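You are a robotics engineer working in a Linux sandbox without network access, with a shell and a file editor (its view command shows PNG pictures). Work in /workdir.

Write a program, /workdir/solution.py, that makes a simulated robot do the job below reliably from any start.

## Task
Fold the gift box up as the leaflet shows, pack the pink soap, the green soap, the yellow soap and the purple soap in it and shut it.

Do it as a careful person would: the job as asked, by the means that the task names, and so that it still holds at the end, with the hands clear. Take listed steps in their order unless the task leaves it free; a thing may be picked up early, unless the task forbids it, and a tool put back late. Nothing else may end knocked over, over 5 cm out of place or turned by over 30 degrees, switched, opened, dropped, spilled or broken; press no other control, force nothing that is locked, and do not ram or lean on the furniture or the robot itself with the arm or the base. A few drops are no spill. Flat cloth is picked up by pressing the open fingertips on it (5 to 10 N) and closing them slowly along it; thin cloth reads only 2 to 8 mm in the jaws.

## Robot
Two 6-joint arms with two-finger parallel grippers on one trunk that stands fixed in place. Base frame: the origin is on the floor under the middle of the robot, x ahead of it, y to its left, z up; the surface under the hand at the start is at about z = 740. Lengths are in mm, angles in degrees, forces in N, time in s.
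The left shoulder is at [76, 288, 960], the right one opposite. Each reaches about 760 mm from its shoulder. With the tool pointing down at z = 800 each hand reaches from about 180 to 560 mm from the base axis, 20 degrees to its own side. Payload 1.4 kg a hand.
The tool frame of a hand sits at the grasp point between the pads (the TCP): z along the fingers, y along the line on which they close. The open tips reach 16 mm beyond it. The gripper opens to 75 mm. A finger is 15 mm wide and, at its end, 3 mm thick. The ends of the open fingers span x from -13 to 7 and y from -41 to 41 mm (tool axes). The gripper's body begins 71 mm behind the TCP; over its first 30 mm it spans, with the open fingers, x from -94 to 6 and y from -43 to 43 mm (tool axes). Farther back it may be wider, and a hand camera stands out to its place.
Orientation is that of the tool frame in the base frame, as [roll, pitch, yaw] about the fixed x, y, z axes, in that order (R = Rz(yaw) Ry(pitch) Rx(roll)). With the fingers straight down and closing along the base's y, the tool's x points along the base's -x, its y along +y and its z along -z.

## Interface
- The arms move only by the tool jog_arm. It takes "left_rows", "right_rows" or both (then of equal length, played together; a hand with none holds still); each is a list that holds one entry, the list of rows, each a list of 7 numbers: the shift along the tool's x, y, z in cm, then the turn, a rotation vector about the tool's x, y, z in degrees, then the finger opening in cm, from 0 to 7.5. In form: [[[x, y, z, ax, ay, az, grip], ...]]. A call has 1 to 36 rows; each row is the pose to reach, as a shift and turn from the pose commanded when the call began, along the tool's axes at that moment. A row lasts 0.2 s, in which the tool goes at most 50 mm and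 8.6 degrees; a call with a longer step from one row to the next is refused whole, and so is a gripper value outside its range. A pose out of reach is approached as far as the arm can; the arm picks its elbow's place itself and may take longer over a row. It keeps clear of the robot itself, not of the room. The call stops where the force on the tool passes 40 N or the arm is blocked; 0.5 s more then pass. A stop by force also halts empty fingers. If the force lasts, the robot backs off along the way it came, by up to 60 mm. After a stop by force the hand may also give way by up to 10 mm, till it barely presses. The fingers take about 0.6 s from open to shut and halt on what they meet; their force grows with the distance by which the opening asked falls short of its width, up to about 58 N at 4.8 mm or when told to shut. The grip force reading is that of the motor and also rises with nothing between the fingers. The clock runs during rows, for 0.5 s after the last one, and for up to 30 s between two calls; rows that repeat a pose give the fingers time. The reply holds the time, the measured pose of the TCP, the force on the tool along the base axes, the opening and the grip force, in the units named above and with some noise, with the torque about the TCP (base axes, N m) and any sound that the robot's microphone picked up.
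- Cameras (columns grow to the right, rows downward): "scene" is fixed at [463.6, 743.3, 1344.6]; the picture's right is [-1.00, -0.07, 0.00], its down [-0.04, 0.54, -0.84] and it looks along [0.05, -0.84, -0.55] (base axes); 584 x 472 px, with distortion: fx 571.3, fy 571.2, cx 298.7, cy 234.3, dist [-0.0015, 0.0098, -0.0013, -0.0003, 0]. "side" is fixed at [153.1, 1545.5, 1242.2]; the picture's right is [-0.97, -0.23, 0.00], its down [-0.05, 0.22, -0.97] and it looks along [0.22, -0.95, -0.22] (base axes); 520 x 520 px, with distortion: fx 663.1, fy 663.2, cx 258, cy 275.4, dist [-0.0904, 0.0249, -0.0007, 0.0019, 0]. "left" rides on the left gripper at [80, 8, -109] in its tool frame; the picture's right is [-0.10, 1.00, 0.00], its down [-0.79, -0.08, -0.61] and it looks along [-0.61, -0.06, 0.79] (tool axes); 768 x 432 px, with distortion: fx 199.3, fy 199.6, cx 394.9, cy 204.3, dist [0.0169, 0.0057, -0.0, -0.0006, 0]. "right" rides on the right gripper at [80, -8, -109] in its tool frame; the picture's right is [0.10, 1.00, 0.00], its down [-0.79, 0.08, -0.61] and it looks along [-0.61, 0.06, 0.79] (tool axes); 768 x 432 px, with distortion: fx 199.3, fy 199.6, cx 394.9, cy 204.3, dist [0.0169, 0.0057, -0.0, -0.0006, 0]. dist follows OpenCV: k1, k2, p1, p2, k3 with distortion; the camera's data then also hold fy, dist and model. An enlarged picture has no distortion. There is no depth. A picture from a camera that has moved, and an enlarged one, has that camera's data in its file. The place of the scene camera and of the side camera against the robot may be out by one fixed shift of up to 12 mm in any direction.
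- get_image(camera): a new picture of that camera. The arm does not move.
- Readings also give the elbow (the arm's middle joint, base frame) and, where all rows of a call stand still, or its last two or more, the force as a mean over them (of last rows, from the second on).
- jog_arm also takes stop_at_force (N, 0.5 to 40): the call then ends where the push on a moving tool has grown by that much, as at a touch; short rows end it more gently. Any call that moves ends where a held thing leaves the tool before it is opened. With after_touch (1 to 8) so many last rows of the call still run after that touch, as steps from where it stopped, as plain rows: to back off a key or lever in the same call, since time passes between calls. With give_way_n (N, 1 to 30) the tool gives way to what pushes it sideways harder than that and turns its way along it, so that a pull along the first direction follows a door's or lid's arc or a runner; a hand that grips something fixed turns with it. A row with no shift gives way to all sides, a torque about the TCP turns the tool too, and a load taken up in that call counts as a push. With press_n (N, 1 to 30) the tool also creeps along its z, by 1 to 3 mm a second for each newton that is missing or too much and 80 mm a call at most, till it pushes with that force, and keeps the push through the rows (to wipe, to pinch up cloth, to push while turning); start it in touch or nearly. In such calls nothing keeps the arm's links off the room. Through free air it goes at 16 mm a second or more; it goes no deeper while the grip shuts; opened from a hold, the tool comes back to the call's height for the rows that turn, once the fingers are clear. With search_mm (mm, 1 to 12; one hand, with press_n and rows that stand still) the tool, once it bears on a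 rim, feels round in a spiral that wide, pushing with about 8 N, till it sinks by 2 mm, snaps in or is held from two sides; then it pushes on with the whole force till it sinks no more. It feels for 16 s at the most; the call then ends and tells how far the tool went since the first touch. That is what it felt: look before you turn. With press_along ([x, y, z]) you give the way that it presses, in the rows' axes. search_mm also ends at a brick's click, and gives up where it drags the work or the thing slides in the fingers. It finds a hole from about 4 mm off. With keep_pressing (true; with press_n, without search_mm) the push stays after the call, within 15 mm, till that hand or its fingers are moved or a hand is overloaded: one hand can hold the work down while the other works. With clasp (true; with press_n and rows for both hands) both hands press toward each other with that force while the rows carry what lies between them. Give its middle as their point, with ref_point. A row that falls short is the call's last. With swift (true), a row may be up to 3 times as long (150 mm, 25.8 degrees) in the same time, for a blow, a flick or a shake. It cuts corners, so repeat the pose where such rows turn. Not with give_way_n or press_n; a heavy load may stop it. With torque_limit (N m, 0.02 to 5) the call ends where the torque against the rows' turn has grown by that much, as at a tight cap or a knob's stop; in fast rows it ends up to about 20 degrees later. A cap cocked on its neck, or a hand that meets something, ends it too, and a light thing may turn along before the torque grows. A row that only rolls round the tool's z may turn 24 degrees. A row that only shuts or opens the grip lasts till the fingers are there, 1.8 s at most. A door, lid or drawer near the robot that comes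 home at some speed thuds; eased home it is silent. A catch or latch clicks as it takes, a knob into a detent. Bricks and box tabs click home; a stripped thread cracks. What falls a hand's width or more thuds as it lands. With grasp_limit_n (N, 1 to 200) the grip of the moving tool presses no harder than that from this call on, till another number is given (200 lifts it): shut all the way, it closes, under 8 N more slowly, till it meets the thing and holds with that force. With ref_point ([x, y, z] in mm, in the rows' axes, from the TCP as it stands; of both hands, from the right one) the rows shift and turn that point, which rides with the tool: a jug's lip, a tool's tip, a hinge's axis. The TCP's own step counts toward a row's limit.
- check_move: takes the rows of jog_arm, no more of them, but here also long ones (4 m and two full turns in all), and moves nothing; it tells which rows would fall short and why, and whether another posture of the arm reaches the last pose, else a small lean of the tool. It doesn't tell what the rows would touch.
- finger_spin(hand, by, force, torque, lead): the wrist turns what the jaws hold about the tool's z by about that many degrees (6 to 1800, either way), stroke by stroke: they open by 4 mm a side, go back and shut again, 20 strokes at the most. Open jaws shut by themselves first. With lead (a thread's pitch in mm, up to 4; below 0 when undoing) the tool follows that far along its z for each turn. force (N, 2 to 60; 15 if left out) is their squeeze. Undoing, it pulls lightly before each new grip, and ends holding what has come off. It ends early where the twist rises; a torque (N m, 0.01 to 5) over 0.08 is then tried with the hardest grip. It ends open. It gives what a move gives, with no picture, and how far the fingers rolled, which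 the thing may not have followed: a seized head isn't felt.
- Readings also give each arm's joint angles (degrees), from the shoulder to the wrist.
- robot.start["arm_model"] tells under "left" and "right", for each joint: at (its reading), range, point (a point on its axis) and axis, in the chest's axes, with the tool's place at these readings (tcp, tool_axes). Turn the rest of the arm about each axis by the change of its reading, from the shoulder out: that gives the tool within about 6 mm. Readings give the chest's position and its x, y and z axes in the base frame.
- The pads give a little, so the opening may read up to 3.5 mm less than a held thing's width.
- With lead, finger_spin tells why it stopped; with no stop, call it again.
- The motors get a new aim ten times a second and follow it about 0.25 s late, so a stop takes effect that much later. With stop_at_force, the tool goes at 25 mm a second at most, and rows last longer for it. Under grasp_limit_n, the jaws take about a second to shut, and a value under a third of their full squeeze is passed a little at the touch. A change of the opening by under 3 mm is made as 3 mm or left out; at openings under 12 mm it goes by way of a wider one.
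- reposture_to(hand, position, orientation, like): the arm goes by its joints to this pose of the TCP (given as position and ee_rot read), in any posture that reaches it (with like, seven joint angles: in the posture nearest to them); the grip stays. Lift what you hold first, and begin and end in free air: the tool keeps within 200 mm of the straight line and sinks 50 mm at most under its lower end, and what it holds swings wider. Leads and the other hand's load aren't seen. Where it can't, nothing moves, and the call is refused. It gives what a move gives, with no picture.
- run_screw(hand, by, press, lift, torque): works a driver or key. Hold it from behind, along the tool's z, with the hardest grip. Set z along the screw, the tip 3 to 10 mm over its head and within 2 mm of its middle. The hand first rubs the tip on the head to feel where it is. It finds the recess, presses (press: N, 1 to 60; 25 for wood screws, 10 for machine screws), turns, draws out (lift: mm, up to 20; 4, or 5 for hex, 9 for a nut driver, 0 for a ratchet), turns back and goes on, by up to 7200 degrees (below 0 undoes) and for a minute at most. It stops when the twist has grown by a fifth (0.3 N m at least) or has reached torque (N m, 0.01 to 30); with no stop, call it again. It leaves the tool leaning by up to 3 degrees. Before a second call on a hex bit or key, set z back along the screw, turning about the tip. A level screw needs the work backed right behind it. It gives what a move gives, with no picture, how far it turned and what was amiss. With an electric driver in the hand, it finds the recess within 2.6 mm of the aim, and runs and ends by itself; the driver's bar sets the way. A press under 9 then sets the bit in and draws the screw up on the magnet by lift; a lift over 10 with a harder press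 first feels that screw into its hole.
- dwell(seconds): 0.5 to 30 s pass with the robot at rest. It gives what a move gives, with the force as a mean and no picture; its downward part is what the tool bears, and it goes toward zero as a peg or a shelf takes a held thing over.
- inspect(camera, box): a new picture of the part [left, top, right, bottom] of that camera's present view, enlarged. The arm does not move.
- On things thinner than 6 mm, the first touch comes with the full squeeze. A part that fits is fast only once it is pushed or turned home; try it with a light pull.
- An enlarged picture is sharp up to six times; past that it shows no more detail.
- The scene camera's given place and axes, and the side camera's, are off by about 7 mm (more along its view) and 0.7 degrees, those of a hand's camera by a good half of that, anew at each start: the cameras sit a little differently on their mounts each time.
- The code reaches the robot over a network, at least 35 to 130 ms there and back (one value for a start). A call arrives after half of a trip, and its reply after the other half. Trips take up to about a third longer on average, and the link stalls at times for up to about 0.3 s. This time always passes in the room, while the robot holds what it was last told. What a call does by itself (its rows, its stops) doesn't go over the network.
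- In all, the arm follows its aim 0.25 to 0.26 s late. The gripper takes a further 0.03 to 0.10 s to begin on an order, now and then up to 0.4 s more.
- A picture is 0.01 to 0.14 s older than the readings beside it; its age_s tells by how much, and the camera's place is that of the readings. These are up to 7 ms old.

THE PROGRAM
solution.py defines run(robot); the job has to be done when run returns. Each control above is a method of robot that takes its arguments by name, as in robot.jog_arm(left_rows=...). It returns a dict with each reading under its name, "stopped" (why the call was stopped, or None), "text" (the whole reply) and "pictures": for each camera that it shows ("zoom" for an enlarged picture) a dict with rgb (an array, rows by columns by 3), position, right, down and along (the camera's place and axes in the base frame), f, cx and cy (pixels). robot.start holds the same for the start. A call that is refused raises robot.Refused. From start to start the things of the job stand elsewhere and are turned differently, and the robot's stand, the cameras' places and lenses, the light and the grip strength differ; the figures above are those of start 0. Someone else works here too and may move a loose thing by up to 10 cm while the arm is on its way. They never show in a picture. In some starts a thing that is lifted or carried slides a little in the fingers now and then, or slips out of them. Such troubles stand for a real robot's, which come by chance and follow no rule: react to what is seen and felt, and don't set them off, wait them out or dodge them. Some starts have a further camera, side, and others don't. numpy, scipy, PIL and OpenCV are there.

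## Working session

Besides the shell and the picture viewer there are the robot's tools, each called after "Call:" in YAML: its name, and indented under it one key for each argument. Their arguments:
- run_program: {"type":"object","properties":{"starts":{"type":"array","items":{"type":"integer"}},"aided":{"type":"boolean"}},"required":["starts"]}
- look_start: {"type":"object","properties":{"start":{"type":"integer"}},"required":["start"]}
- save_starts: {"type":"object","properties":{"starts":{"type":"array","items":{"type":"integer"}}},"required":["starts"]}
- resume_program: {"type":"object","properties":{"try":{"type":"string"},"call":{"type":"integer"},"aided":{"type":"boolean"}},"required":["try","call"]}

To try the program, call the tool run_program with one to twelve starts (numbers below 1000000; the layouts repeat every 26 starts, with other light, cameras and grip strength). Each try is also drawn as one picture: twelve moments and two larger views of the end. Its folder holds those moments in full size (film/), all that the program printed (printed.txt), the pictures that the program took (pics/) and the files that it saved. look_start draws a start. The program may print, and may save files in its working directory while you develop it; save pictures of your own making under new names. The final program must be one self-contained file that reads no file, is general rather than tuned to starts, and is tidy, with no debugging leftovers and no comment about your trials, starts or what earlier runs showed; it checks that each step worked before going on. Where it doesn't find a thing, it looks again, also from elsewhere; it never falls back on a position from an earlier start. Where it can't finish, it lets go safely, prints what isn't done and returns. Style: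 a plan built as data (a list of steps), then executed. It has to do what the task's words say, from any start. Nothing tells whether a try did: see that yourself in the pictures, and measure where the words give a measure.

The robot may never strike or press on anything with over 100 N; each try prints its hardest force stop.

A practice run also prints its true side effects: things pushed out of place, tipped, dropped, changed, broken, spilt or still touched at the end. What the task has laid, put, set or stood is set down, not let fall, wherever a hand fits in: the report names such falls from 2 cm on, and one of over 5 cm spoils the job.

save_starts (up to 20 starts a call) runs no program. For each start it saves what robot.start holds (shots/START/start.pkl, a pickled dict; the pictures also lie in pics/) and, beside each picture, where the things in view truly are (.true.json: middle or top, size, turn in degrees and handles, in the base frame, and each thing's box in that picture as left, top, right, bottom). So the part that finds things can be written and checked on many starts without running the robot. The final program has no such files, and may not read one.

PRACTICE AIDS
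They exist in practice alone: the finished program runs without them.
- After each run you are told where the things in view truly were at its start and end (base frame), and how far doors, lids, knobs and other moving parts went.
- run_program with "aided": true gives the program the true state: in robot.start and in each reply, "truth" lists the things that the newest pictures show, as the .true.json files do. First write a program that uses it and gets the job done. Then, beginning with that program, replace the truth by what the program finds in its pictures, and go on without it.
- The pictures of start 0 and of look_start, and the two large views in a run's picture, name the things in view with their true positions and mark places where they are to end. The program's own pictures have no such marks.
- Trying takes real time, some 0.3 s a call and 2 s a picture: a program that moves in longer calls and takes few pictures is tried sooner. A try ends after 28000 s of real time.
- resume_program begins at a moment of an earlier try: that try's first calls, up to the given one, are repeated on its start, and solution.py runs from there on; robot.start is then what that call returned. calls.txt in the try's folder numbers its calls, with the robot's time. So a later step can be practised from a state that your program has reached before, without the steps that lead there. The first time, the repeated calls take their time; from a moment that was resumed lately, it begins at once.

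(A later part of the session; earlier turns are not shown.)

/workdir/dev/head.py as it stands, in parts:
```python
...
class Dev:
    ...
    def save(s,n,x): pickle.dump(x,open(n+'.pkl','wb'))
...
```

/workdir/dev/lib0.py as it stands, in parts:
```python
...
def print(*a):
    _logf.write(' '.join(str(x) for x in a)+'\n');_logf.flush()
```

View /workdir/runs/075_start139/film.png

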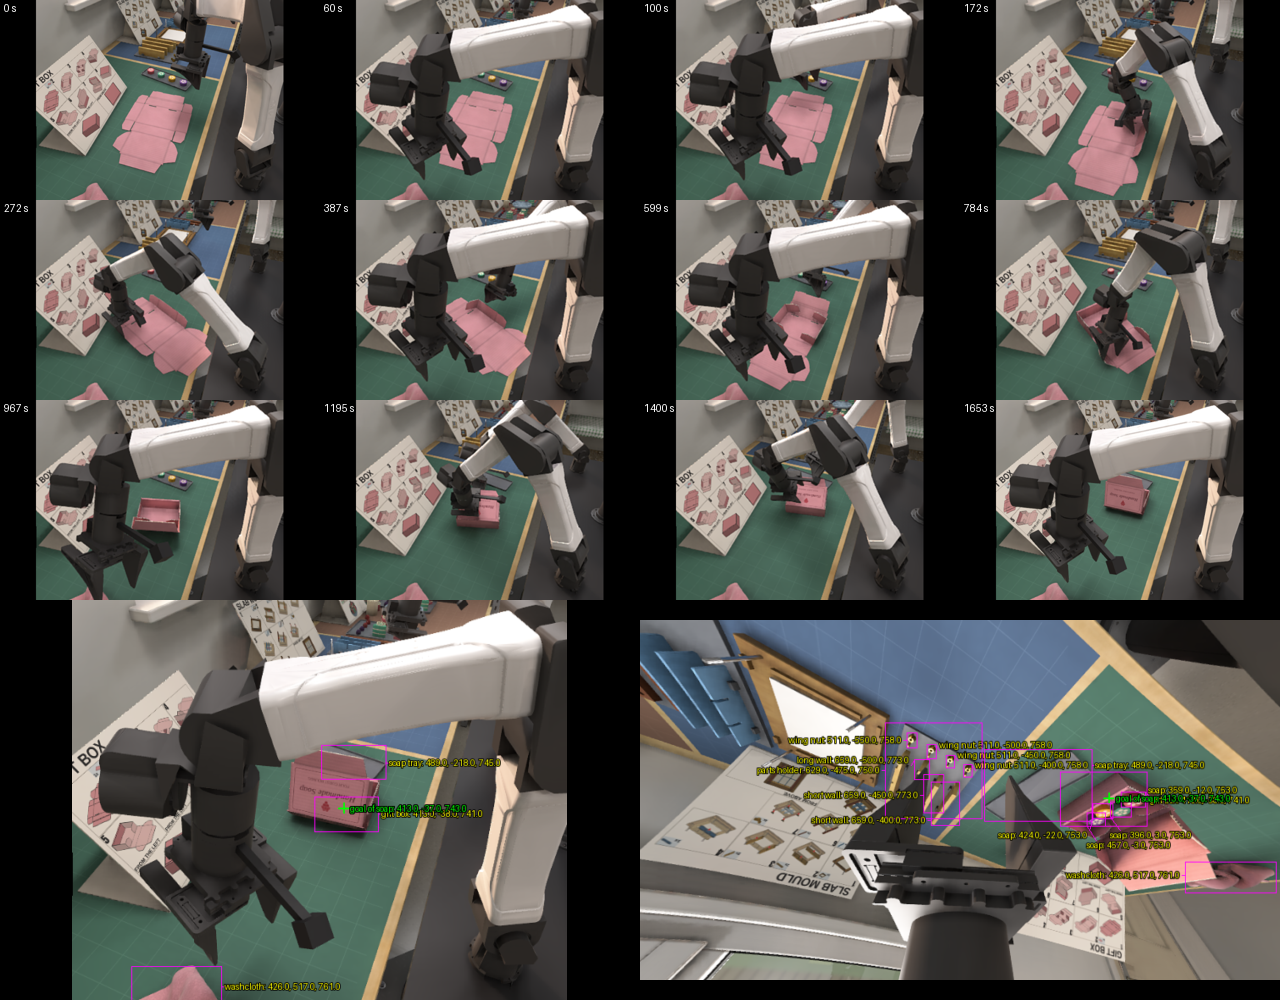

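```bash
cd /workdir && python3 - <<'E'
from PIL import Image
import glob
d='runs/075_start139'
calls=[l.split() for l in open(d+'/calls.txt')]
ins=[int(c[0]) for c in calls if c[3]=='inspect']
files=sorted(glob.glob(d+'/pics/*_zoom.png'),key=lambda f:int(f.split('/')[-1].split('_')[0]))
m=dict(zip(ins,files))
sel=[965,966,990,995,1019,1050]
im=Image.new('RGB',(1600,1500))
for k,n in enumerate(sel):
    a=Image.open(m[n]).convert('RGB');print(n,a.size,m[n]);a.thumbnail((800,500));im.paste(a,(800*(k%2),500*(k//2)))
im.save('tmp/o.png')
E
cat src/g_planner.py | sed -n 1,140p
```

```text
965 (768, 435) runs/075_start139/pics/1020_zoom.png
966 (768, 435) runs/075_start139/pics/1021_zoom.png
990 (768, 435) runs/075_start139/pics/1046_zoom.png
995 (768, 435) runs/075_start139/pics/1051_zoom.png
1019 (768, 435) runs/075_start139/pics/1076_zoom.png
1050 (768, 435) runs/075_start139/pics/1108_zoom.png


# ---------------------------------------------------------------- choosing how and where

DOABLE, FAIR, GOOD = 3.0, 4.5, 8.0  # the rating that will do, and those the box is moved for
GRID = np.stack(np.mgrid[260:661:20, -140:421:20, -180:180:10], -1).astype(float)
NEW_GRIP = 300.0  # taking hold of the box counts as much as sliding it this far


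@dataclass(frozen=True, eq=False)
class Way:
    """How a hand could do its part of a step.

    aims are its most telling poses in the box frame, the first of them in free air.
    From detail the step makes all the others. Unless an arm is named, either may do it.
    """
    cost: float
    aims: list
    detail: tuple
    arm: Arm = None


class Hand:
    """An arm that does its part of a step, with aims given in the box frame."""

    def __init__(self, work, arm, way):
        self.work, self.arm, self.way = work, arm, way
        self.frame = placement(work.box.pose)

    def placed(self, aims):
        return [aim.placed(*self.frame) for aim in aims]

    def follow(self, *aims, **options):
        self.work.move({self.arm: self.placed(aims)}, **options)

    def follow_with(self, other, others_aims, *aims, **options):
        ways = {self.arm: self.placed(aims), other.arm: other.placed(others_aims)}
        self.work.move(ways, **options)

    def short(self):
        return self.arm.short() @ self.frame[1]

    def tie(self, aim, turn=False):
        """Move the frame so that the hand is at this aim just where it has got to."""
        actual = self.arm.actual(aim.at)
        axes = actual.axes @ aim.axes.T if turn else self.frame[1]
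        self.frame = actual.point - axes @ aim.point, axes
        self.arm.aim = actual if turn else actual.but(axes=self.arm.aim.axes)

    def press(self, aim):
        """Land gently on something and then take up the aim's force."""
        light = aim.but(force=aim.force * 3 / norm(aim.force), torque=ZERO)
        self.follow(aim.unloaded().shifted(-2 * light.force), aim.unloaded(), light, light, aim, step=15)

    def grasp(self, aim):
        """Take a wall of the box between the fingers."""
        self.follow(aim.but(gap=self.arm.aim.gap))
        self.follow(*[aim] * 4, grasp_limit_n=45)

    def let_go(self, gap=30.0):
        self.work.let_go(self.arm, gap)


def rating(work, arm, way, poses):
    """How well a way suits an arm with the box at each of some poses."""
    values = np.full(len(poses), COMFORT)
    for aim in way.aims[::-1]:
        alive = np.flatnonzero(values > 0)
        if alive.size:
            origin, axes = placement(poses[alive])
            balls = placed_balls(aim)
            middles = origin[:, None] + balls[:, :3] @ np.swapaxes(axes, 1, 2)
            margins = [values[alive], arm.spare(aim.placed(origin, axes)),
                       work.table.clearance(middles, balls[:, 3]).min(1) / 2]
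            if aim.force[2] < 0:
                margins.append(work.table.footing(middles[:, :2]).min(1) + 8)
            values[alive] = np.min(margins, axis=0)
    return values


def clear_ways(box, ways):
    """The ways on which the hand's body comes up to the box without touching it."""
    points = np.pad(Box(ZERO, box.angles).points() - UP * TABLE, ((0, 0), (0, 1)))
    return [way for way in ways
            if all(apart(placed_balls(aim)[6:], points) > 0 for aim in way.aims[:2])]


def castings(work, step):
    """Each choice of arms for a step, as a list of (arm, the ways of its part)."""
    for parts in step.options(work):
        parts = [clear_ways(work.box, ways) for ways in parts]
        for arms in itertools.permutations(work.arms, len(parts)):
            own = [[way for way in ways if way.arm in (None, arm)] for arm, ways in zip(arms, parts)]
            if all(own):
                yield list(zip(arms, own))


def best_ways(work, step, pose, least):
    """The best list of (arm, way) for a step with the box at a pose, or None."""
    best, best_value = None, -np.inf
    for casting in castings(work, step):
        ranked = []
        for arm, ways in casting:
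            rated = [(value - way.cost, arm, way) for way in ways
                     if (value := rating(work, arm, way, pose[None])[0]) >= least]
            ranked.append([(value, (arm, way), np.vstack([
                arm.balls(aim.placed(*placement(pose)), PADDING) for aim in way.aims]))
                for value, arm, way in sorted(rated, key=lambda entry: -entry[0])[:16]])
        for entries in itertools.product(*ranked):
            values, choice, balls = zip(*entries)
            if sum(values) + 10 <= best_value:
                continue
            room = min(apart(*balls) / 2, 20) if len(balls) == 2 else 20
            if room >= least and sum(values) + room / 2 > best_value:
                best, best_value = choice, sum(values) + room / 2
    return best


def suitability(work, step, poses, least):
    """At which poses of the box each hand of a step has a way that is rated so well."""
    suited = np.zeros(len(poses), bool)
    for casting in castings(work, step):
        alive = ~suited
        if len(casting) == 2:
            alive &= casting[0][0].side * cos_sin(poses[:, 2])[0] > 0.2
        for arm, ways in casting:
            wanting = alive.copy()
            for way in sorted(ways, key=lambda way: way.cost)[:40]:
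                wanting[wanting] = rating(work, arm, way, poses[wanting]) < least
            alive &= ~wanting
        suited |= alive
    return suited


def tolls(work, poses, start):
    """What it costs to slide the box through each pose; infinite where it must not be."""
    def measures(part):
        origins, axes = placement(part)
        points = origins[:, None] + outline @ np.swapaxes(axes, 1, 2)
        footing = np.minimum(work.table.footing(origins), work.table.footing(points.mean(1)) + 10)
```

View /workdir/tmp/o.png

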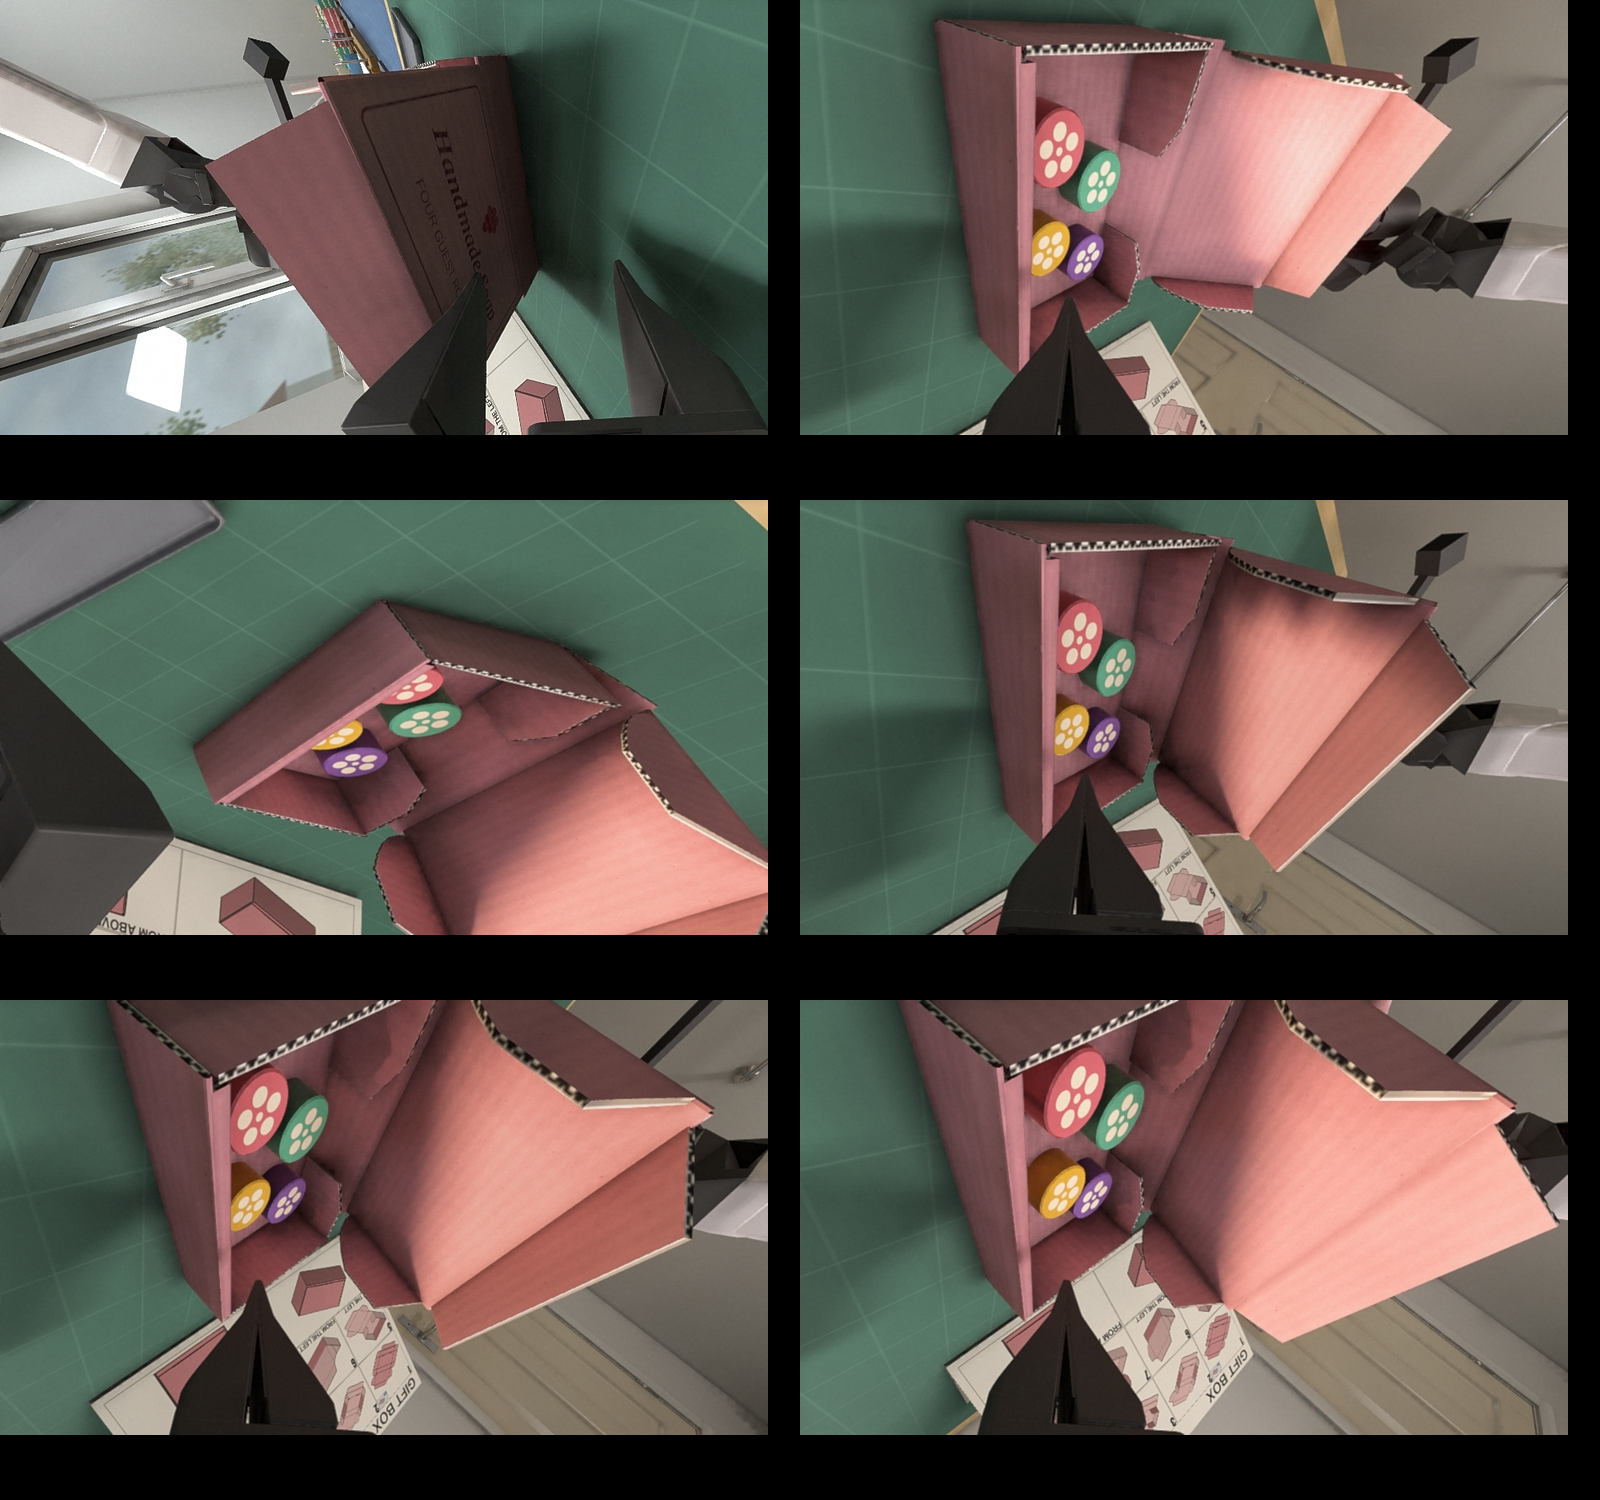

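```bash
cd /workdir && cat src/d_vision.py && cat src/c_box.py
```

```text
# ---------------------------------------------------------------- seeing the box

EVERY_EDGE = np.ones(len(EDGE_PANEL), bool)
CORNERS = np.vstack(OUTLINES)
CORNER_PANEL = np.repeat(np.arange(len(NAMES)), [len(outline) for outline in OUTLINES])
CORNER_STARTS = np.cumsum([len(outline) for outline in OUTLINES])[:-1]
COARSE, FINE = (30, 20, 12, 8, 5, 3, 2), (10, 7, 5, 3, 2)  # how far off edges are sought, in turn
SHRINK = 3  # silhouettes are compared in pictures this much smaller


def camera_pose(picture):
    u, _, v = np.linalg.svd(np.stack([picture[key] for key in ('right', 'down', 'along')], 1))
    return vec(*picture['position']), u @ v


def sample(image, pixels, outside=0):
    grid = np.asarray(pixels, np.float32)
    values = cv2.remap(image, grid.reshape(-1, 1, 2) if grid.ndim == 2 else grid, None,
                       cv2.INTER_LINEAR, borderValue=outside)
    return values.reshape(grid.shape[:-1] + image.shape[2:])


class Camera:
    """A pinhole camera at a place in the base frame."""

    def __init__(self, picture, eye, axes):
        self.eye, self.axes = eye, axes
        self.focal = picture['f']
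        self.centre = vec(picture['cx'], picture['cy'])
        self.size = vec(*picture['rgb'].shape[1::-1])

    def depth(self, points):
        return (points - self.eye) @ self.axes[:, 2]

    def pixels(self, points):
        local = (points - self.eye) @ self.axes
        flat = local[..., :2] / np.maximum(local[..., 2:], 10)
        return np.clip(flat * self.focal + self.centre, -9000, 9000)

    def covers(self, points):
        pixels = self.pixels(points)
        return (self.depth(points) > 20) & ((pixels > 2) & (pixels < self.size - 3)).all(-1)

    def sees(self, points, balls):
        """Which points lie in the picture and behind none of the balls."""
        rays, middles = points - self.eye, balls[:, :3] - self.eye
        along = rays / norm(rays)[:, None] @ middles.T
        behind = (along > 0) & (norm(middles) ** 2 - along ** 2 < (balls[:, 3] + 5) ** 2)
        behind &= (norm(middles) > 1.5 * balls[:, 3]) & (along < norm(rays)[:, None])
        return self.covers(points) & ~behind.any(1)


class View(Camera):
    """An enlarged picture with the robot masked out.

    slack is by how many mm and degrees its camera may lie off the given place.
    """

    def __init__(self, picture, eye, axes, balls, slack):
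        super().__init__(picture, eye, axes)
        self.picture, self.balls, self.slack = picture, balls, np.repeat(slack, 3)
        self.rgb = cv2.GaussianBlur(picture['rgb'].astype(np.float32), (0, 0), 0.7)
        self.clear = (picture['rgb'].max(2) > 0).astype(np.float32)
        self.mask_out(balls)
        red, green, blue = np.moveaxis(self.rgb, 2, 0)
        glare = np.clip((red - 232) / 16, 0, 1) * np.clip((blue - green + 6) / 5, 0, 1)
        red = red + glare * np.maximum(1.22 * green - red, 0)
        level = cv2.blur(cv2.dilate(red, np.ones((9, 9), np.uint8)), (5, 5)) + 25
        self.shades = np.dstack([np.maximum((red - green) / level, -0.06), red / level,
                                 cv2.erode(self.clear, np.ones((3, 3), np.uint8))])
        pink = (red - green - np.maximum(green - blue, 0)) / (red + 25)
        self.pink = cv2.resize(np.clip((pink - 0.06) / 0.06, -1, 1) * self.clear, None,
                               fx=1 / SHRINK, fy=1 / SHRINK, interpolation=cv2.INTER_AREA)

    def mask_out(self, balls):
        turn = np.radians(np.arange(0, 360, 30))[:, None]
        for *middle, radius in balls:
            ray = middle - self.eye
            if norm(ray) > 1.5 * radius and self.depth(vec(*middle)) > -radius / 2:
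                x, y, _ = tool_axes(ray, self.axes @ vec(0.8, 0.6, 0)).T
                rim = self.pixels(middle + (1.1 * radius + 3) * (np.cos(turn) * x + np.sin(turn) * y))
                cv2.fillConvexPoly(self.clear, cv2.convexHull(rim.astype(np.int32)), 0)

    def silhouette(self, panels):
        axes, origins = panels
        corners = np.einsum('nij,nj->ni', axes[CORNER_PANEL], CORNERS) + origins[CORNER_PANEL]
        pixels = np.rint(((self.pixels(corners) + 0.5) / SHRINK - 0.5) * 8).astype(np.int32)
        mask = np.zeros(self.pink.shape, np.uint8)
        for outline in np.split(pixels, CORNER_STARTS):
            cv2.fillPoly(mask, [outline], 1, shift=3)
        return mask

    def overlap(self, panels):
        """The pink less the other area within the box's outline, in units of 150 square mm."""
        pixel = SHRINK * (self.eye[2] - TABLE) / max(0.5, -self.axes[2, 2]) / self.focal
        return self.pink[self.silhouette(panels) > 0].sum() * pixel ** 2 / 150

    def hidden(self, panels, points, own):
        axes, origins = panels
        eye = np.einsum('kji,kj->ki', axes, self.eye - origins)[:, None]
        rays = (points - self.eye) @ axes
        part = (np.sign(eye[..., 2]) * CARD / 2 - eye[..., 2]) / (rays[..., 2] + 1e-9)
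        panel = np.arange(len(NAMES))[:, None]
        covers = panel_at(eye + rays * part[..., None]) == panel
        before = (part > 0) & (part < 1 - 2.5 / norm(points - self.eye))
        return (covers & before & (panel != own)).any(0)

    def edges(self, panels, chosen, reach, steps):
        """Look for the chosen edges of the box within `reach` mm of where they should be.

        For each edge point in sight this gives its index, its place, the direction across it,
        the pixels per mm there, and how far off and how clearly an edge shows.
        """
        axes, origins = panels
        height = ((self.eye - origins) * axes[:, :, 2]).sum(1)
        face = np.sign(height)
        crease = EDGE_NEIGHBOUR >= 0
        index = np.flatnonzero(chosen & (~crease | (face[EDGE_PANEL] < face[EDGE_NEIGHBOUR])))
        panel = EDGE_PANEL[index]
        flat = EDGE_POINT[index] + EDGE_OUT[index] * crease[index, None] * 0.8
        flat[:, 2] = face[panel] * CARD / 2
        points = np.einsum('nij,nj->ni', axes[panel], flat) + origins[panel]
        out = np.einsum('nij,nj->ni', axes[panel], EDGE_OUT[index])
        across = np.cross(points - self.eye, np.cross(axes[panel, :, 2], out))
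        across *= (np.sign((across * out).sum(1)) / norm(across))[:, None]
        pixels, normals = self.pixels(points), across @ self.axes[:, :2] / self.focal
        scale = 1 / (np.maximum(self.depth(points), 1) * norm(normals) + 1e-9)
        normals /= norm(normals)[:, None] + 1e-9
        keep = self.covers(points) & (abs(height[panel]) > 0.12 * norm(points - self.eye))
        if keep.any():
            keep[keep] = sample(self.clear, pixels[keep]) > 0.99
            keep[keep] = ~self.hidden(panels, points[keep], panel[keep])
        if reach > 7 and keep.any():
            beyond = pixels[keep, None] + (normals * scale[:, None])[keep, None] * [[6], [reach]]
            keep[keep] = ~sample(self.silhouette(panels), beyond / SHRINK).any(1)
        if not keep.any():
            return None
        pixels, normals, scale = pixels[keep, None], normals[keep, None], scale[keep]
        span = np.maximum(reach * scale, 1.5)[:, None]
        places = np.linspace(-1, 1, 2 * steps + 1)
        half = np.maximum(1.0, span / steps)
        inner, outer = (sample(self.shades, pixels + normals * (span * places + d)[..., None])
                        for d in (-half, half))
        fall = inner - outer
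        strength = np.maximum(fall[..., 0], 0.35 * abs(fall[..., 1]))
        strength *= (inner[..., 0] > 0.06) & (np.minimum(inner[..., 2], outer[..., 2]) > 0.99)
        best = (strength * (1 - 0.15 * places ** 2)).argmax(1)
        clarity = np.minimum(strength[np.arange(len(best)), best] / 0.11, 1)
        return index[keep], points[keep], across[keep], scale, places[best] * span[:, 0] / scale, clarity


def likeness(box, views, chosen=EVERY_EDGE):
    """How well the pictures bear a box out, by its outline and by the chosen edges."""
    panels, total = box.panels(), 0.0
    for view in views:
        total += view.overlap(panels)
        found = view.edges(panels, chosen, 1.6, 2) if chosen.any() else None
        if found:
            total += (found[-1] - 0.4).sum()
    return total


def support(box, views):
    """For each panel, how many of its edge points should be in sight and how many show."""
    due, shown = np.zeros((2, len(NAMES)))
    for view in views:
        found = view.edges(box.panels(), EVERY_EDGE, 1.6, 3)
        if found:
            np.add.at(due, EDGE_PANEL[found[0]], 1)
            np.add.at(shown, EDGE_PANEL[found[0]], found[-1] > 0.55)
    return due, shown


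def climbed(value, start, scale):
    """The nearest maximum of a function of three numbers, by steps that begin at their scale."""
    moves = np.vstack([np.diag(scale), -np.diag(scale)])
    best, step = value(start), 1.0
    while step > 0.1:
        values = [value(start + move * step) for move in moves]
        if max(values) > best:
            start, best = start + moves[np.argmax(values)] * step, max(values)
        else:
            step /= 2
    return start


def slid(box, views):
    """Slide and turn a box until its outline covers the most pink."""
    def value(pose):
        moved = Box(pose, box.angles)
        return likeness(moved, views, ~EVERY_EDGE) - 0.1 * moved.distance(box)

    return Box(climbed(value, box.pose, [24, 24, 9.6]), box.angles)


def swivel(view, box):
    """Turn the camera of a view until the box's outline covers the most pink."""
    axes, panels = view.axes, box.panels()

    def value(turn):
        view.axes = axes @ rot(turn)
        return view.pink[view.silhouette(panels) > 0].sum() - 3 * norm(turn)

    view.axes = axes @ rot(climbed(value, ZERO, [3, 3, 3]))


def searched(angles, views):
    """The likeliest places of a box anywhere on the table."""
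    boxes = [Box(vec(*pose), angles) for pose in itertools.product(
        range(260, 720, 65), range(-150, 450, 65), range(-180, 180, 30))]
    boxes.sort(key=lambda box: -likeness(box, views, ~EVERY_EDGE))
    boxes = [slid(box, views) for box in boxes[:10]]
    return sorted(boxes, key=lambda box: -likeness(box, views, ~EVERY_EDGE))


def edges_of(names):
    """The edges that move with any of these creases."""
    return MOVED_BY[:, [INDEX[name] for name in names]].any(1)[EDGE_PANEL]


def refined(box, views, reaches, pose_slack=30.0, chosen=EVERY_EDGE):
    """Fit the box, and each camera within its slack, to the edges in the pictures.

    Creases that have never been folded stay flat. The cameras are moved in place.
    Also gives the information matrix of the last camera.
    """
    count = 3 + len(NAMES)
    slack = np.concatenate([[pose_slack] * 3, [5 if box.angles[name] else 1e-6 for name in NAMES],
                            *(view.slack for view in views)])
    total = np.zeros(len(slack))
    for reach in reaches:
        axes, origins = panels = box.panels()
        hinge_axes = np.einsum('kij,kj->ki', axes, CREASE_AXES) * np.pi / 180
        hinges = np.einsum('kij,kj->ki', axes, CREASE_POINTS) + origins
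        rows, misses, noises = [np.zeros((0, len(slack)))], [[]], [[]]
        for k, view in enumerate(views):
            found = view.edges(panels, chosen, reach, 14)
            if found:
                index, points, across, scale, miss, _ = (part[found[-1] > 0.5] for part in found)
                row = np.zeros((len(index), len(slack)))
                row[:, :2] = across[:, :2]
                row[:, 2] = np.cross(points - origins[0], across)[:, 2] * np.pi / 180
                swing = np.cross(hinge_axes, points[:, None] - hinges)
                row[:, 3:count] = (swing * across[:, None]).sum(2) * MOVED_BY[EDGE_PANEL[index]]
                row[:, count + 6 * k:][:, :6] = -np.c_[
                    across, np.cross(points - view.eye, across) * np.pi / 180]
                rows.append(row)
                misses.append(miss)
                noises.append(np.hypot(0.4 / scale, 0.2 + reach / 8))
        rows, misses, noises = map(np.concatenate, (rows, misses, noises))
        change = np.zeros(len(slack))
        for width in (4, 2.5, 2):
            weights = 1 / (1 + ((misses - rows @ change) / noises / width) ** 2) ** 2 / noises ** 2 / 4
            information = rows.T @ (rows * weights[:, None])
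            change = np.linalg.solve(information + np.diag(slack ** -2.0),
                                     rows.T @ (weights * misses) - total / slack ** 2)
        total += change
        box = Box(box.pose + change[:3], {name: box.angles[name] and box.angles[name] + turn
                                          for name, turn in zip(NAMES, change[3:])})
        for view, shift in zip(views, change[count:].reshape(-1, 6)):
            view.eye, view.axes = view.eye + shift[:3], rot(shift[3:]) @ view.axes
    return box, information[-6:, -6:]


def any_angle(name):
    """All the folds that one crease may have."""
    return [{name: angle} for angle in np.arange(1, 131, 3.0)]


def swept(box, views, folds):
    """Try some folds in turn. Also tells by how much the best beats all unlike it."""
    names, angles = list(folds[0]), np.array([list(fold.values()) for fold in folds])
    values = np.array([likeness(box.bent(fold), views, edges_of(names)) for fold in folds])
    values -= np.minimum(abs(angles - [box.angles[name] for name in names]).max(1) / 12, 3)
    best = values.argmax()
    return box.bent(folds[best]), values[best] - values[abs(angles - angles[best]).max(1) > 14].max()


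def tracked(box, views, loose):
    """Fit the box anew, with one out of each loose list of folds.

    Also tells by how much these folds beat the others; that is below 0 if nothing fits.
    """
    steady = ~edges_of([name for folds in loose for name in folds[0]])
    cameras = [(view.eye, view.axes) for view in views]
    for start, reaches in ((box, FINE), (slid(box, views), COARSE)):
        for view, camera in zip(views, cameras):
            view.eye, view.axes = camera
        found, _ = refined(start, views, reaches, chosen=steady)
        leads = []
        for folds in loose:
            found, lead = swept(found, views, folds)
            leads.append(lead)
        found, _ = refined(found, views, FINE[1:])
        due, shown = support(found, views)
        dev.fit = '%d %.2f %s' % (due.sum(), shown.sum() / max(1, due.sum()), np.round(leads).astype(int))  #D
        if shown.sum() > max(60, 0.55 * due.sum()):
            return found, min(leads, default=np.inf)
    return box, -1


# ---------------------------------------------------------------- the box

CARD = 2.8
RIM = 51.0  # the height of the rolled front wall


def mirrored(outline):
    return [(-x, y) for x, y in outline[::-1]]


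def symmetric(half):
    return half + mirrored(half)


SIDE = [(86.5, -59), (134.7, -59), (134.7, 59), (86.5, 59)]
FRONT_EAR = [(89.9, -59), (89.9, -118.7), (122.9, -118.7), (132.8, -98.7), (132.8, -59)]
BACK_EAR = [(132.8, 59), (132.8, 94.1), (122.9, 113.8), (89.9, 113.8), (89.9, 59)]
WING = [(82, 116.4), (89.5, 117.8), (97.9, 123), (106.2, 131.8), (114.2, 144.1),
        (122.2, 160.4), (122.2, 201), (82, 216.8)]
SLOT = [(29.3, -57.6), (29.3, -53.1), (66, -53.1), (66, -57.6)]

# name: (the panel it hangs on, a point of its crease, the crease's axis, its flat outline)
PANELS = {
    'base': (None, ZERO, X, symmetric([(86.5, -61.6), (86.5, 61.6)])),
    'front wall': ('base', -61.6 * Y, -X, symmetric([(88.1, -110.3), (88.1, -66), (86.6, -61.6)])),
    'wall top': ('front wall', -109.7 * Y, -X, symmetric([(83.7, -116.5), (84, -110.3)])),
    'inner wall': ('wall top', -116.5 * Y, -X, symmetric([
        (31, -163.5), (32.8, -166.5), (63.6, -166.5), (65.3, -163.5), (81, -163.5),
        (83.7, -116.5)])),
    'back wall': ('base', 61.6 * Y, X, symmetric([(86.6, 61.6), (86.6, 110.6)])),
    'lid': ('back wall', 109.6 * Y, X, symmetric([(83, 110.6), (83, 223.6)])),
    'flap': ('lid', 222.6 * Y, X, symmetric([(77.3, 223.6), (65.7, 262.9)])),
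    'right side': ('base', 86.5 * X, -Y, SIDE),
    'left side': ('base', -86.5 * X, Y, mirrored(SIDE)),
    'right front ear': ('right side', -58.3 * Y, -X, FRONT_EAR),
    'left front ear': ('left side', -58.3 * Y, -X, mirrored(FRONT_EAR)),
    'right back ear': ('right side', 58.1 * Y, X, BACK_EAR),
    'left back ear': ('left side', 58.1 * Y, X, mirrored(BACK_EAR)),
    'right wing': ('lid', 81.9 * X, -Y, WING),
    'left wing': ('lid', -81.9 * X, Y, mirrored(WING)),
}
NAMES = list(PANELS)
INDEX = {name: k for k, name in enumerate(NAMES)}
OUTLINES = [np.array([(x, y, 0) for x, y in panel[3]]) for panel in PANELS.values()]
CREASE_POINTS = np.array([panel[1] for panel in PANELS.values()])
CREASE_AXES = np.array([panel[2] for panel in PANELS.values()])


def ancestry():
    """Which creases (columns) move each panel (rows)."""
    moved = np.zeros((len(NAMES), len(NAMES)), bool)
    for k, (parent, *_) in enumerate(PANELS.values()):
        if parent:
            moved[k] = moved[INDEX[parent]]
            moved[k, k] = True
    return moved


def blank_chart():
    """The panel at each quarter millimetre of the flat blank, or -1."""
    chart = np.full((2400, 1200), -1, np.int16)
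    for k, outline in enumerate(OUTLINES):
        cv2.fillPoly(chart, [np.rint(outline[:, :2] * 4 + [600, 1200]).astype(np.int32)], k)
    return chart


MOVED_BY = ancestry()
CHART = blank_chart()


def panel_at(flat):
    column = np.clip(flat[..., 0] * 4 + 600.5, 0, 1199).astype(int)
    return CHART[np.clip(flat[..., 1] * 4 + 1200.5, 0, 2399).astype(int), column]


def edge_samples(spacing=4.0):
    """Points along all edges: their panel, flat place, outward direction and neighbour."""
    slots = [(0, np.array([(x, y, 0) for x, y in slot])) for slot in (SLOT, mirrored(SLOT))]
    samples = []
    for k, outline in [*enumerate(OUTLINES), *slots]:
        for start, end in zip(outline, np.roll(outline, -1, axis=0)):
            length = norm(end - start)
            along = (end - start) / length
            out = np.cross(along, UP)
            count = int((length - 1) / spacing)
            for part in (np.arange(count) + 0.5) / max(count, 1):
                point = start + along * (1.5 + part * (length - 3))
                beyond = int(panel_at(point + out * 1.2))
                samples.append((k, point, out, -1 if beyond == k else beyond))
    return [np.array(column) for column in zip(*samples)]


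EDGE_PANEL, EDGE_POINT, EDGE_OUT, EDGE_NEIGHBOUR = edge_samples()


def face_samples(spacing=14):
    """Points all over the blank and their panels."""
    flat = np.array([(x, y, 0.0) for x in range(-133, 134, spacing)
                     for y in range(-160, 262, spacing)])
    panel = panel_at(flat)
    return panel[panel >= 0], flat[panel >= 0]


FACE_PANEL, FACE_POINT = face_samples()


def folded(angles):
    """Axes and origin of each panel in the box frame; flat points lie in the card's middle."""
    axes, origins = [np.eye(3)], [UP * CARD / 2]
    for name in NAMES[1:]:
        parent, point, axis, _ = PANELS[name]
        turn = rot(axis * angles.get(name, 0.0))
        axes.append(axes[INDEX[parent]] @ turn)
        origins.append(origins[INDEX[parent]] + axes[INDEX[parent]] @ (point - turn @ point))
    return np.array(axes), np.array(origins)


def panel_frame(angles, name):
    axes, origins = folded(angles)
    return axes[INDEX[name]], origins[INDEX[name]]


@dataclass(frozen=True, eq=False)
class Box:
    """Where the box lies (x, y, yaw) and how far each crease is folded."""
    pose: np.ndarray
    angles: dict

    def bent(self, angles):
        return Box(self.pose, {**self.angles, **angles})

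    def panels(self):
        origin, turn = placement(self.pose)
        axes, origins = folded(self.angles)
        return turn @ axes, origins @ turn.T + origin

    def points(self):
        """Points along all edges and over all faces."""
        axes, origins = self.panels()
        panel, flat = np.r_[EDGE_PANEL[::3], FACE_PANEL], np.r_[EDGE_POINT[::3], FACE_POINT]
        return np.einsum('nij,nj->ni', axes[panel], flat) + origins[panel]

    def distance(self, other):
        """How far the card's farthest points lie from where they do at the other pose."""
        shift = self.pose - other.pose
        return norm(shift[:2]) + 3 * abs(wrapped(shift[2]))
```

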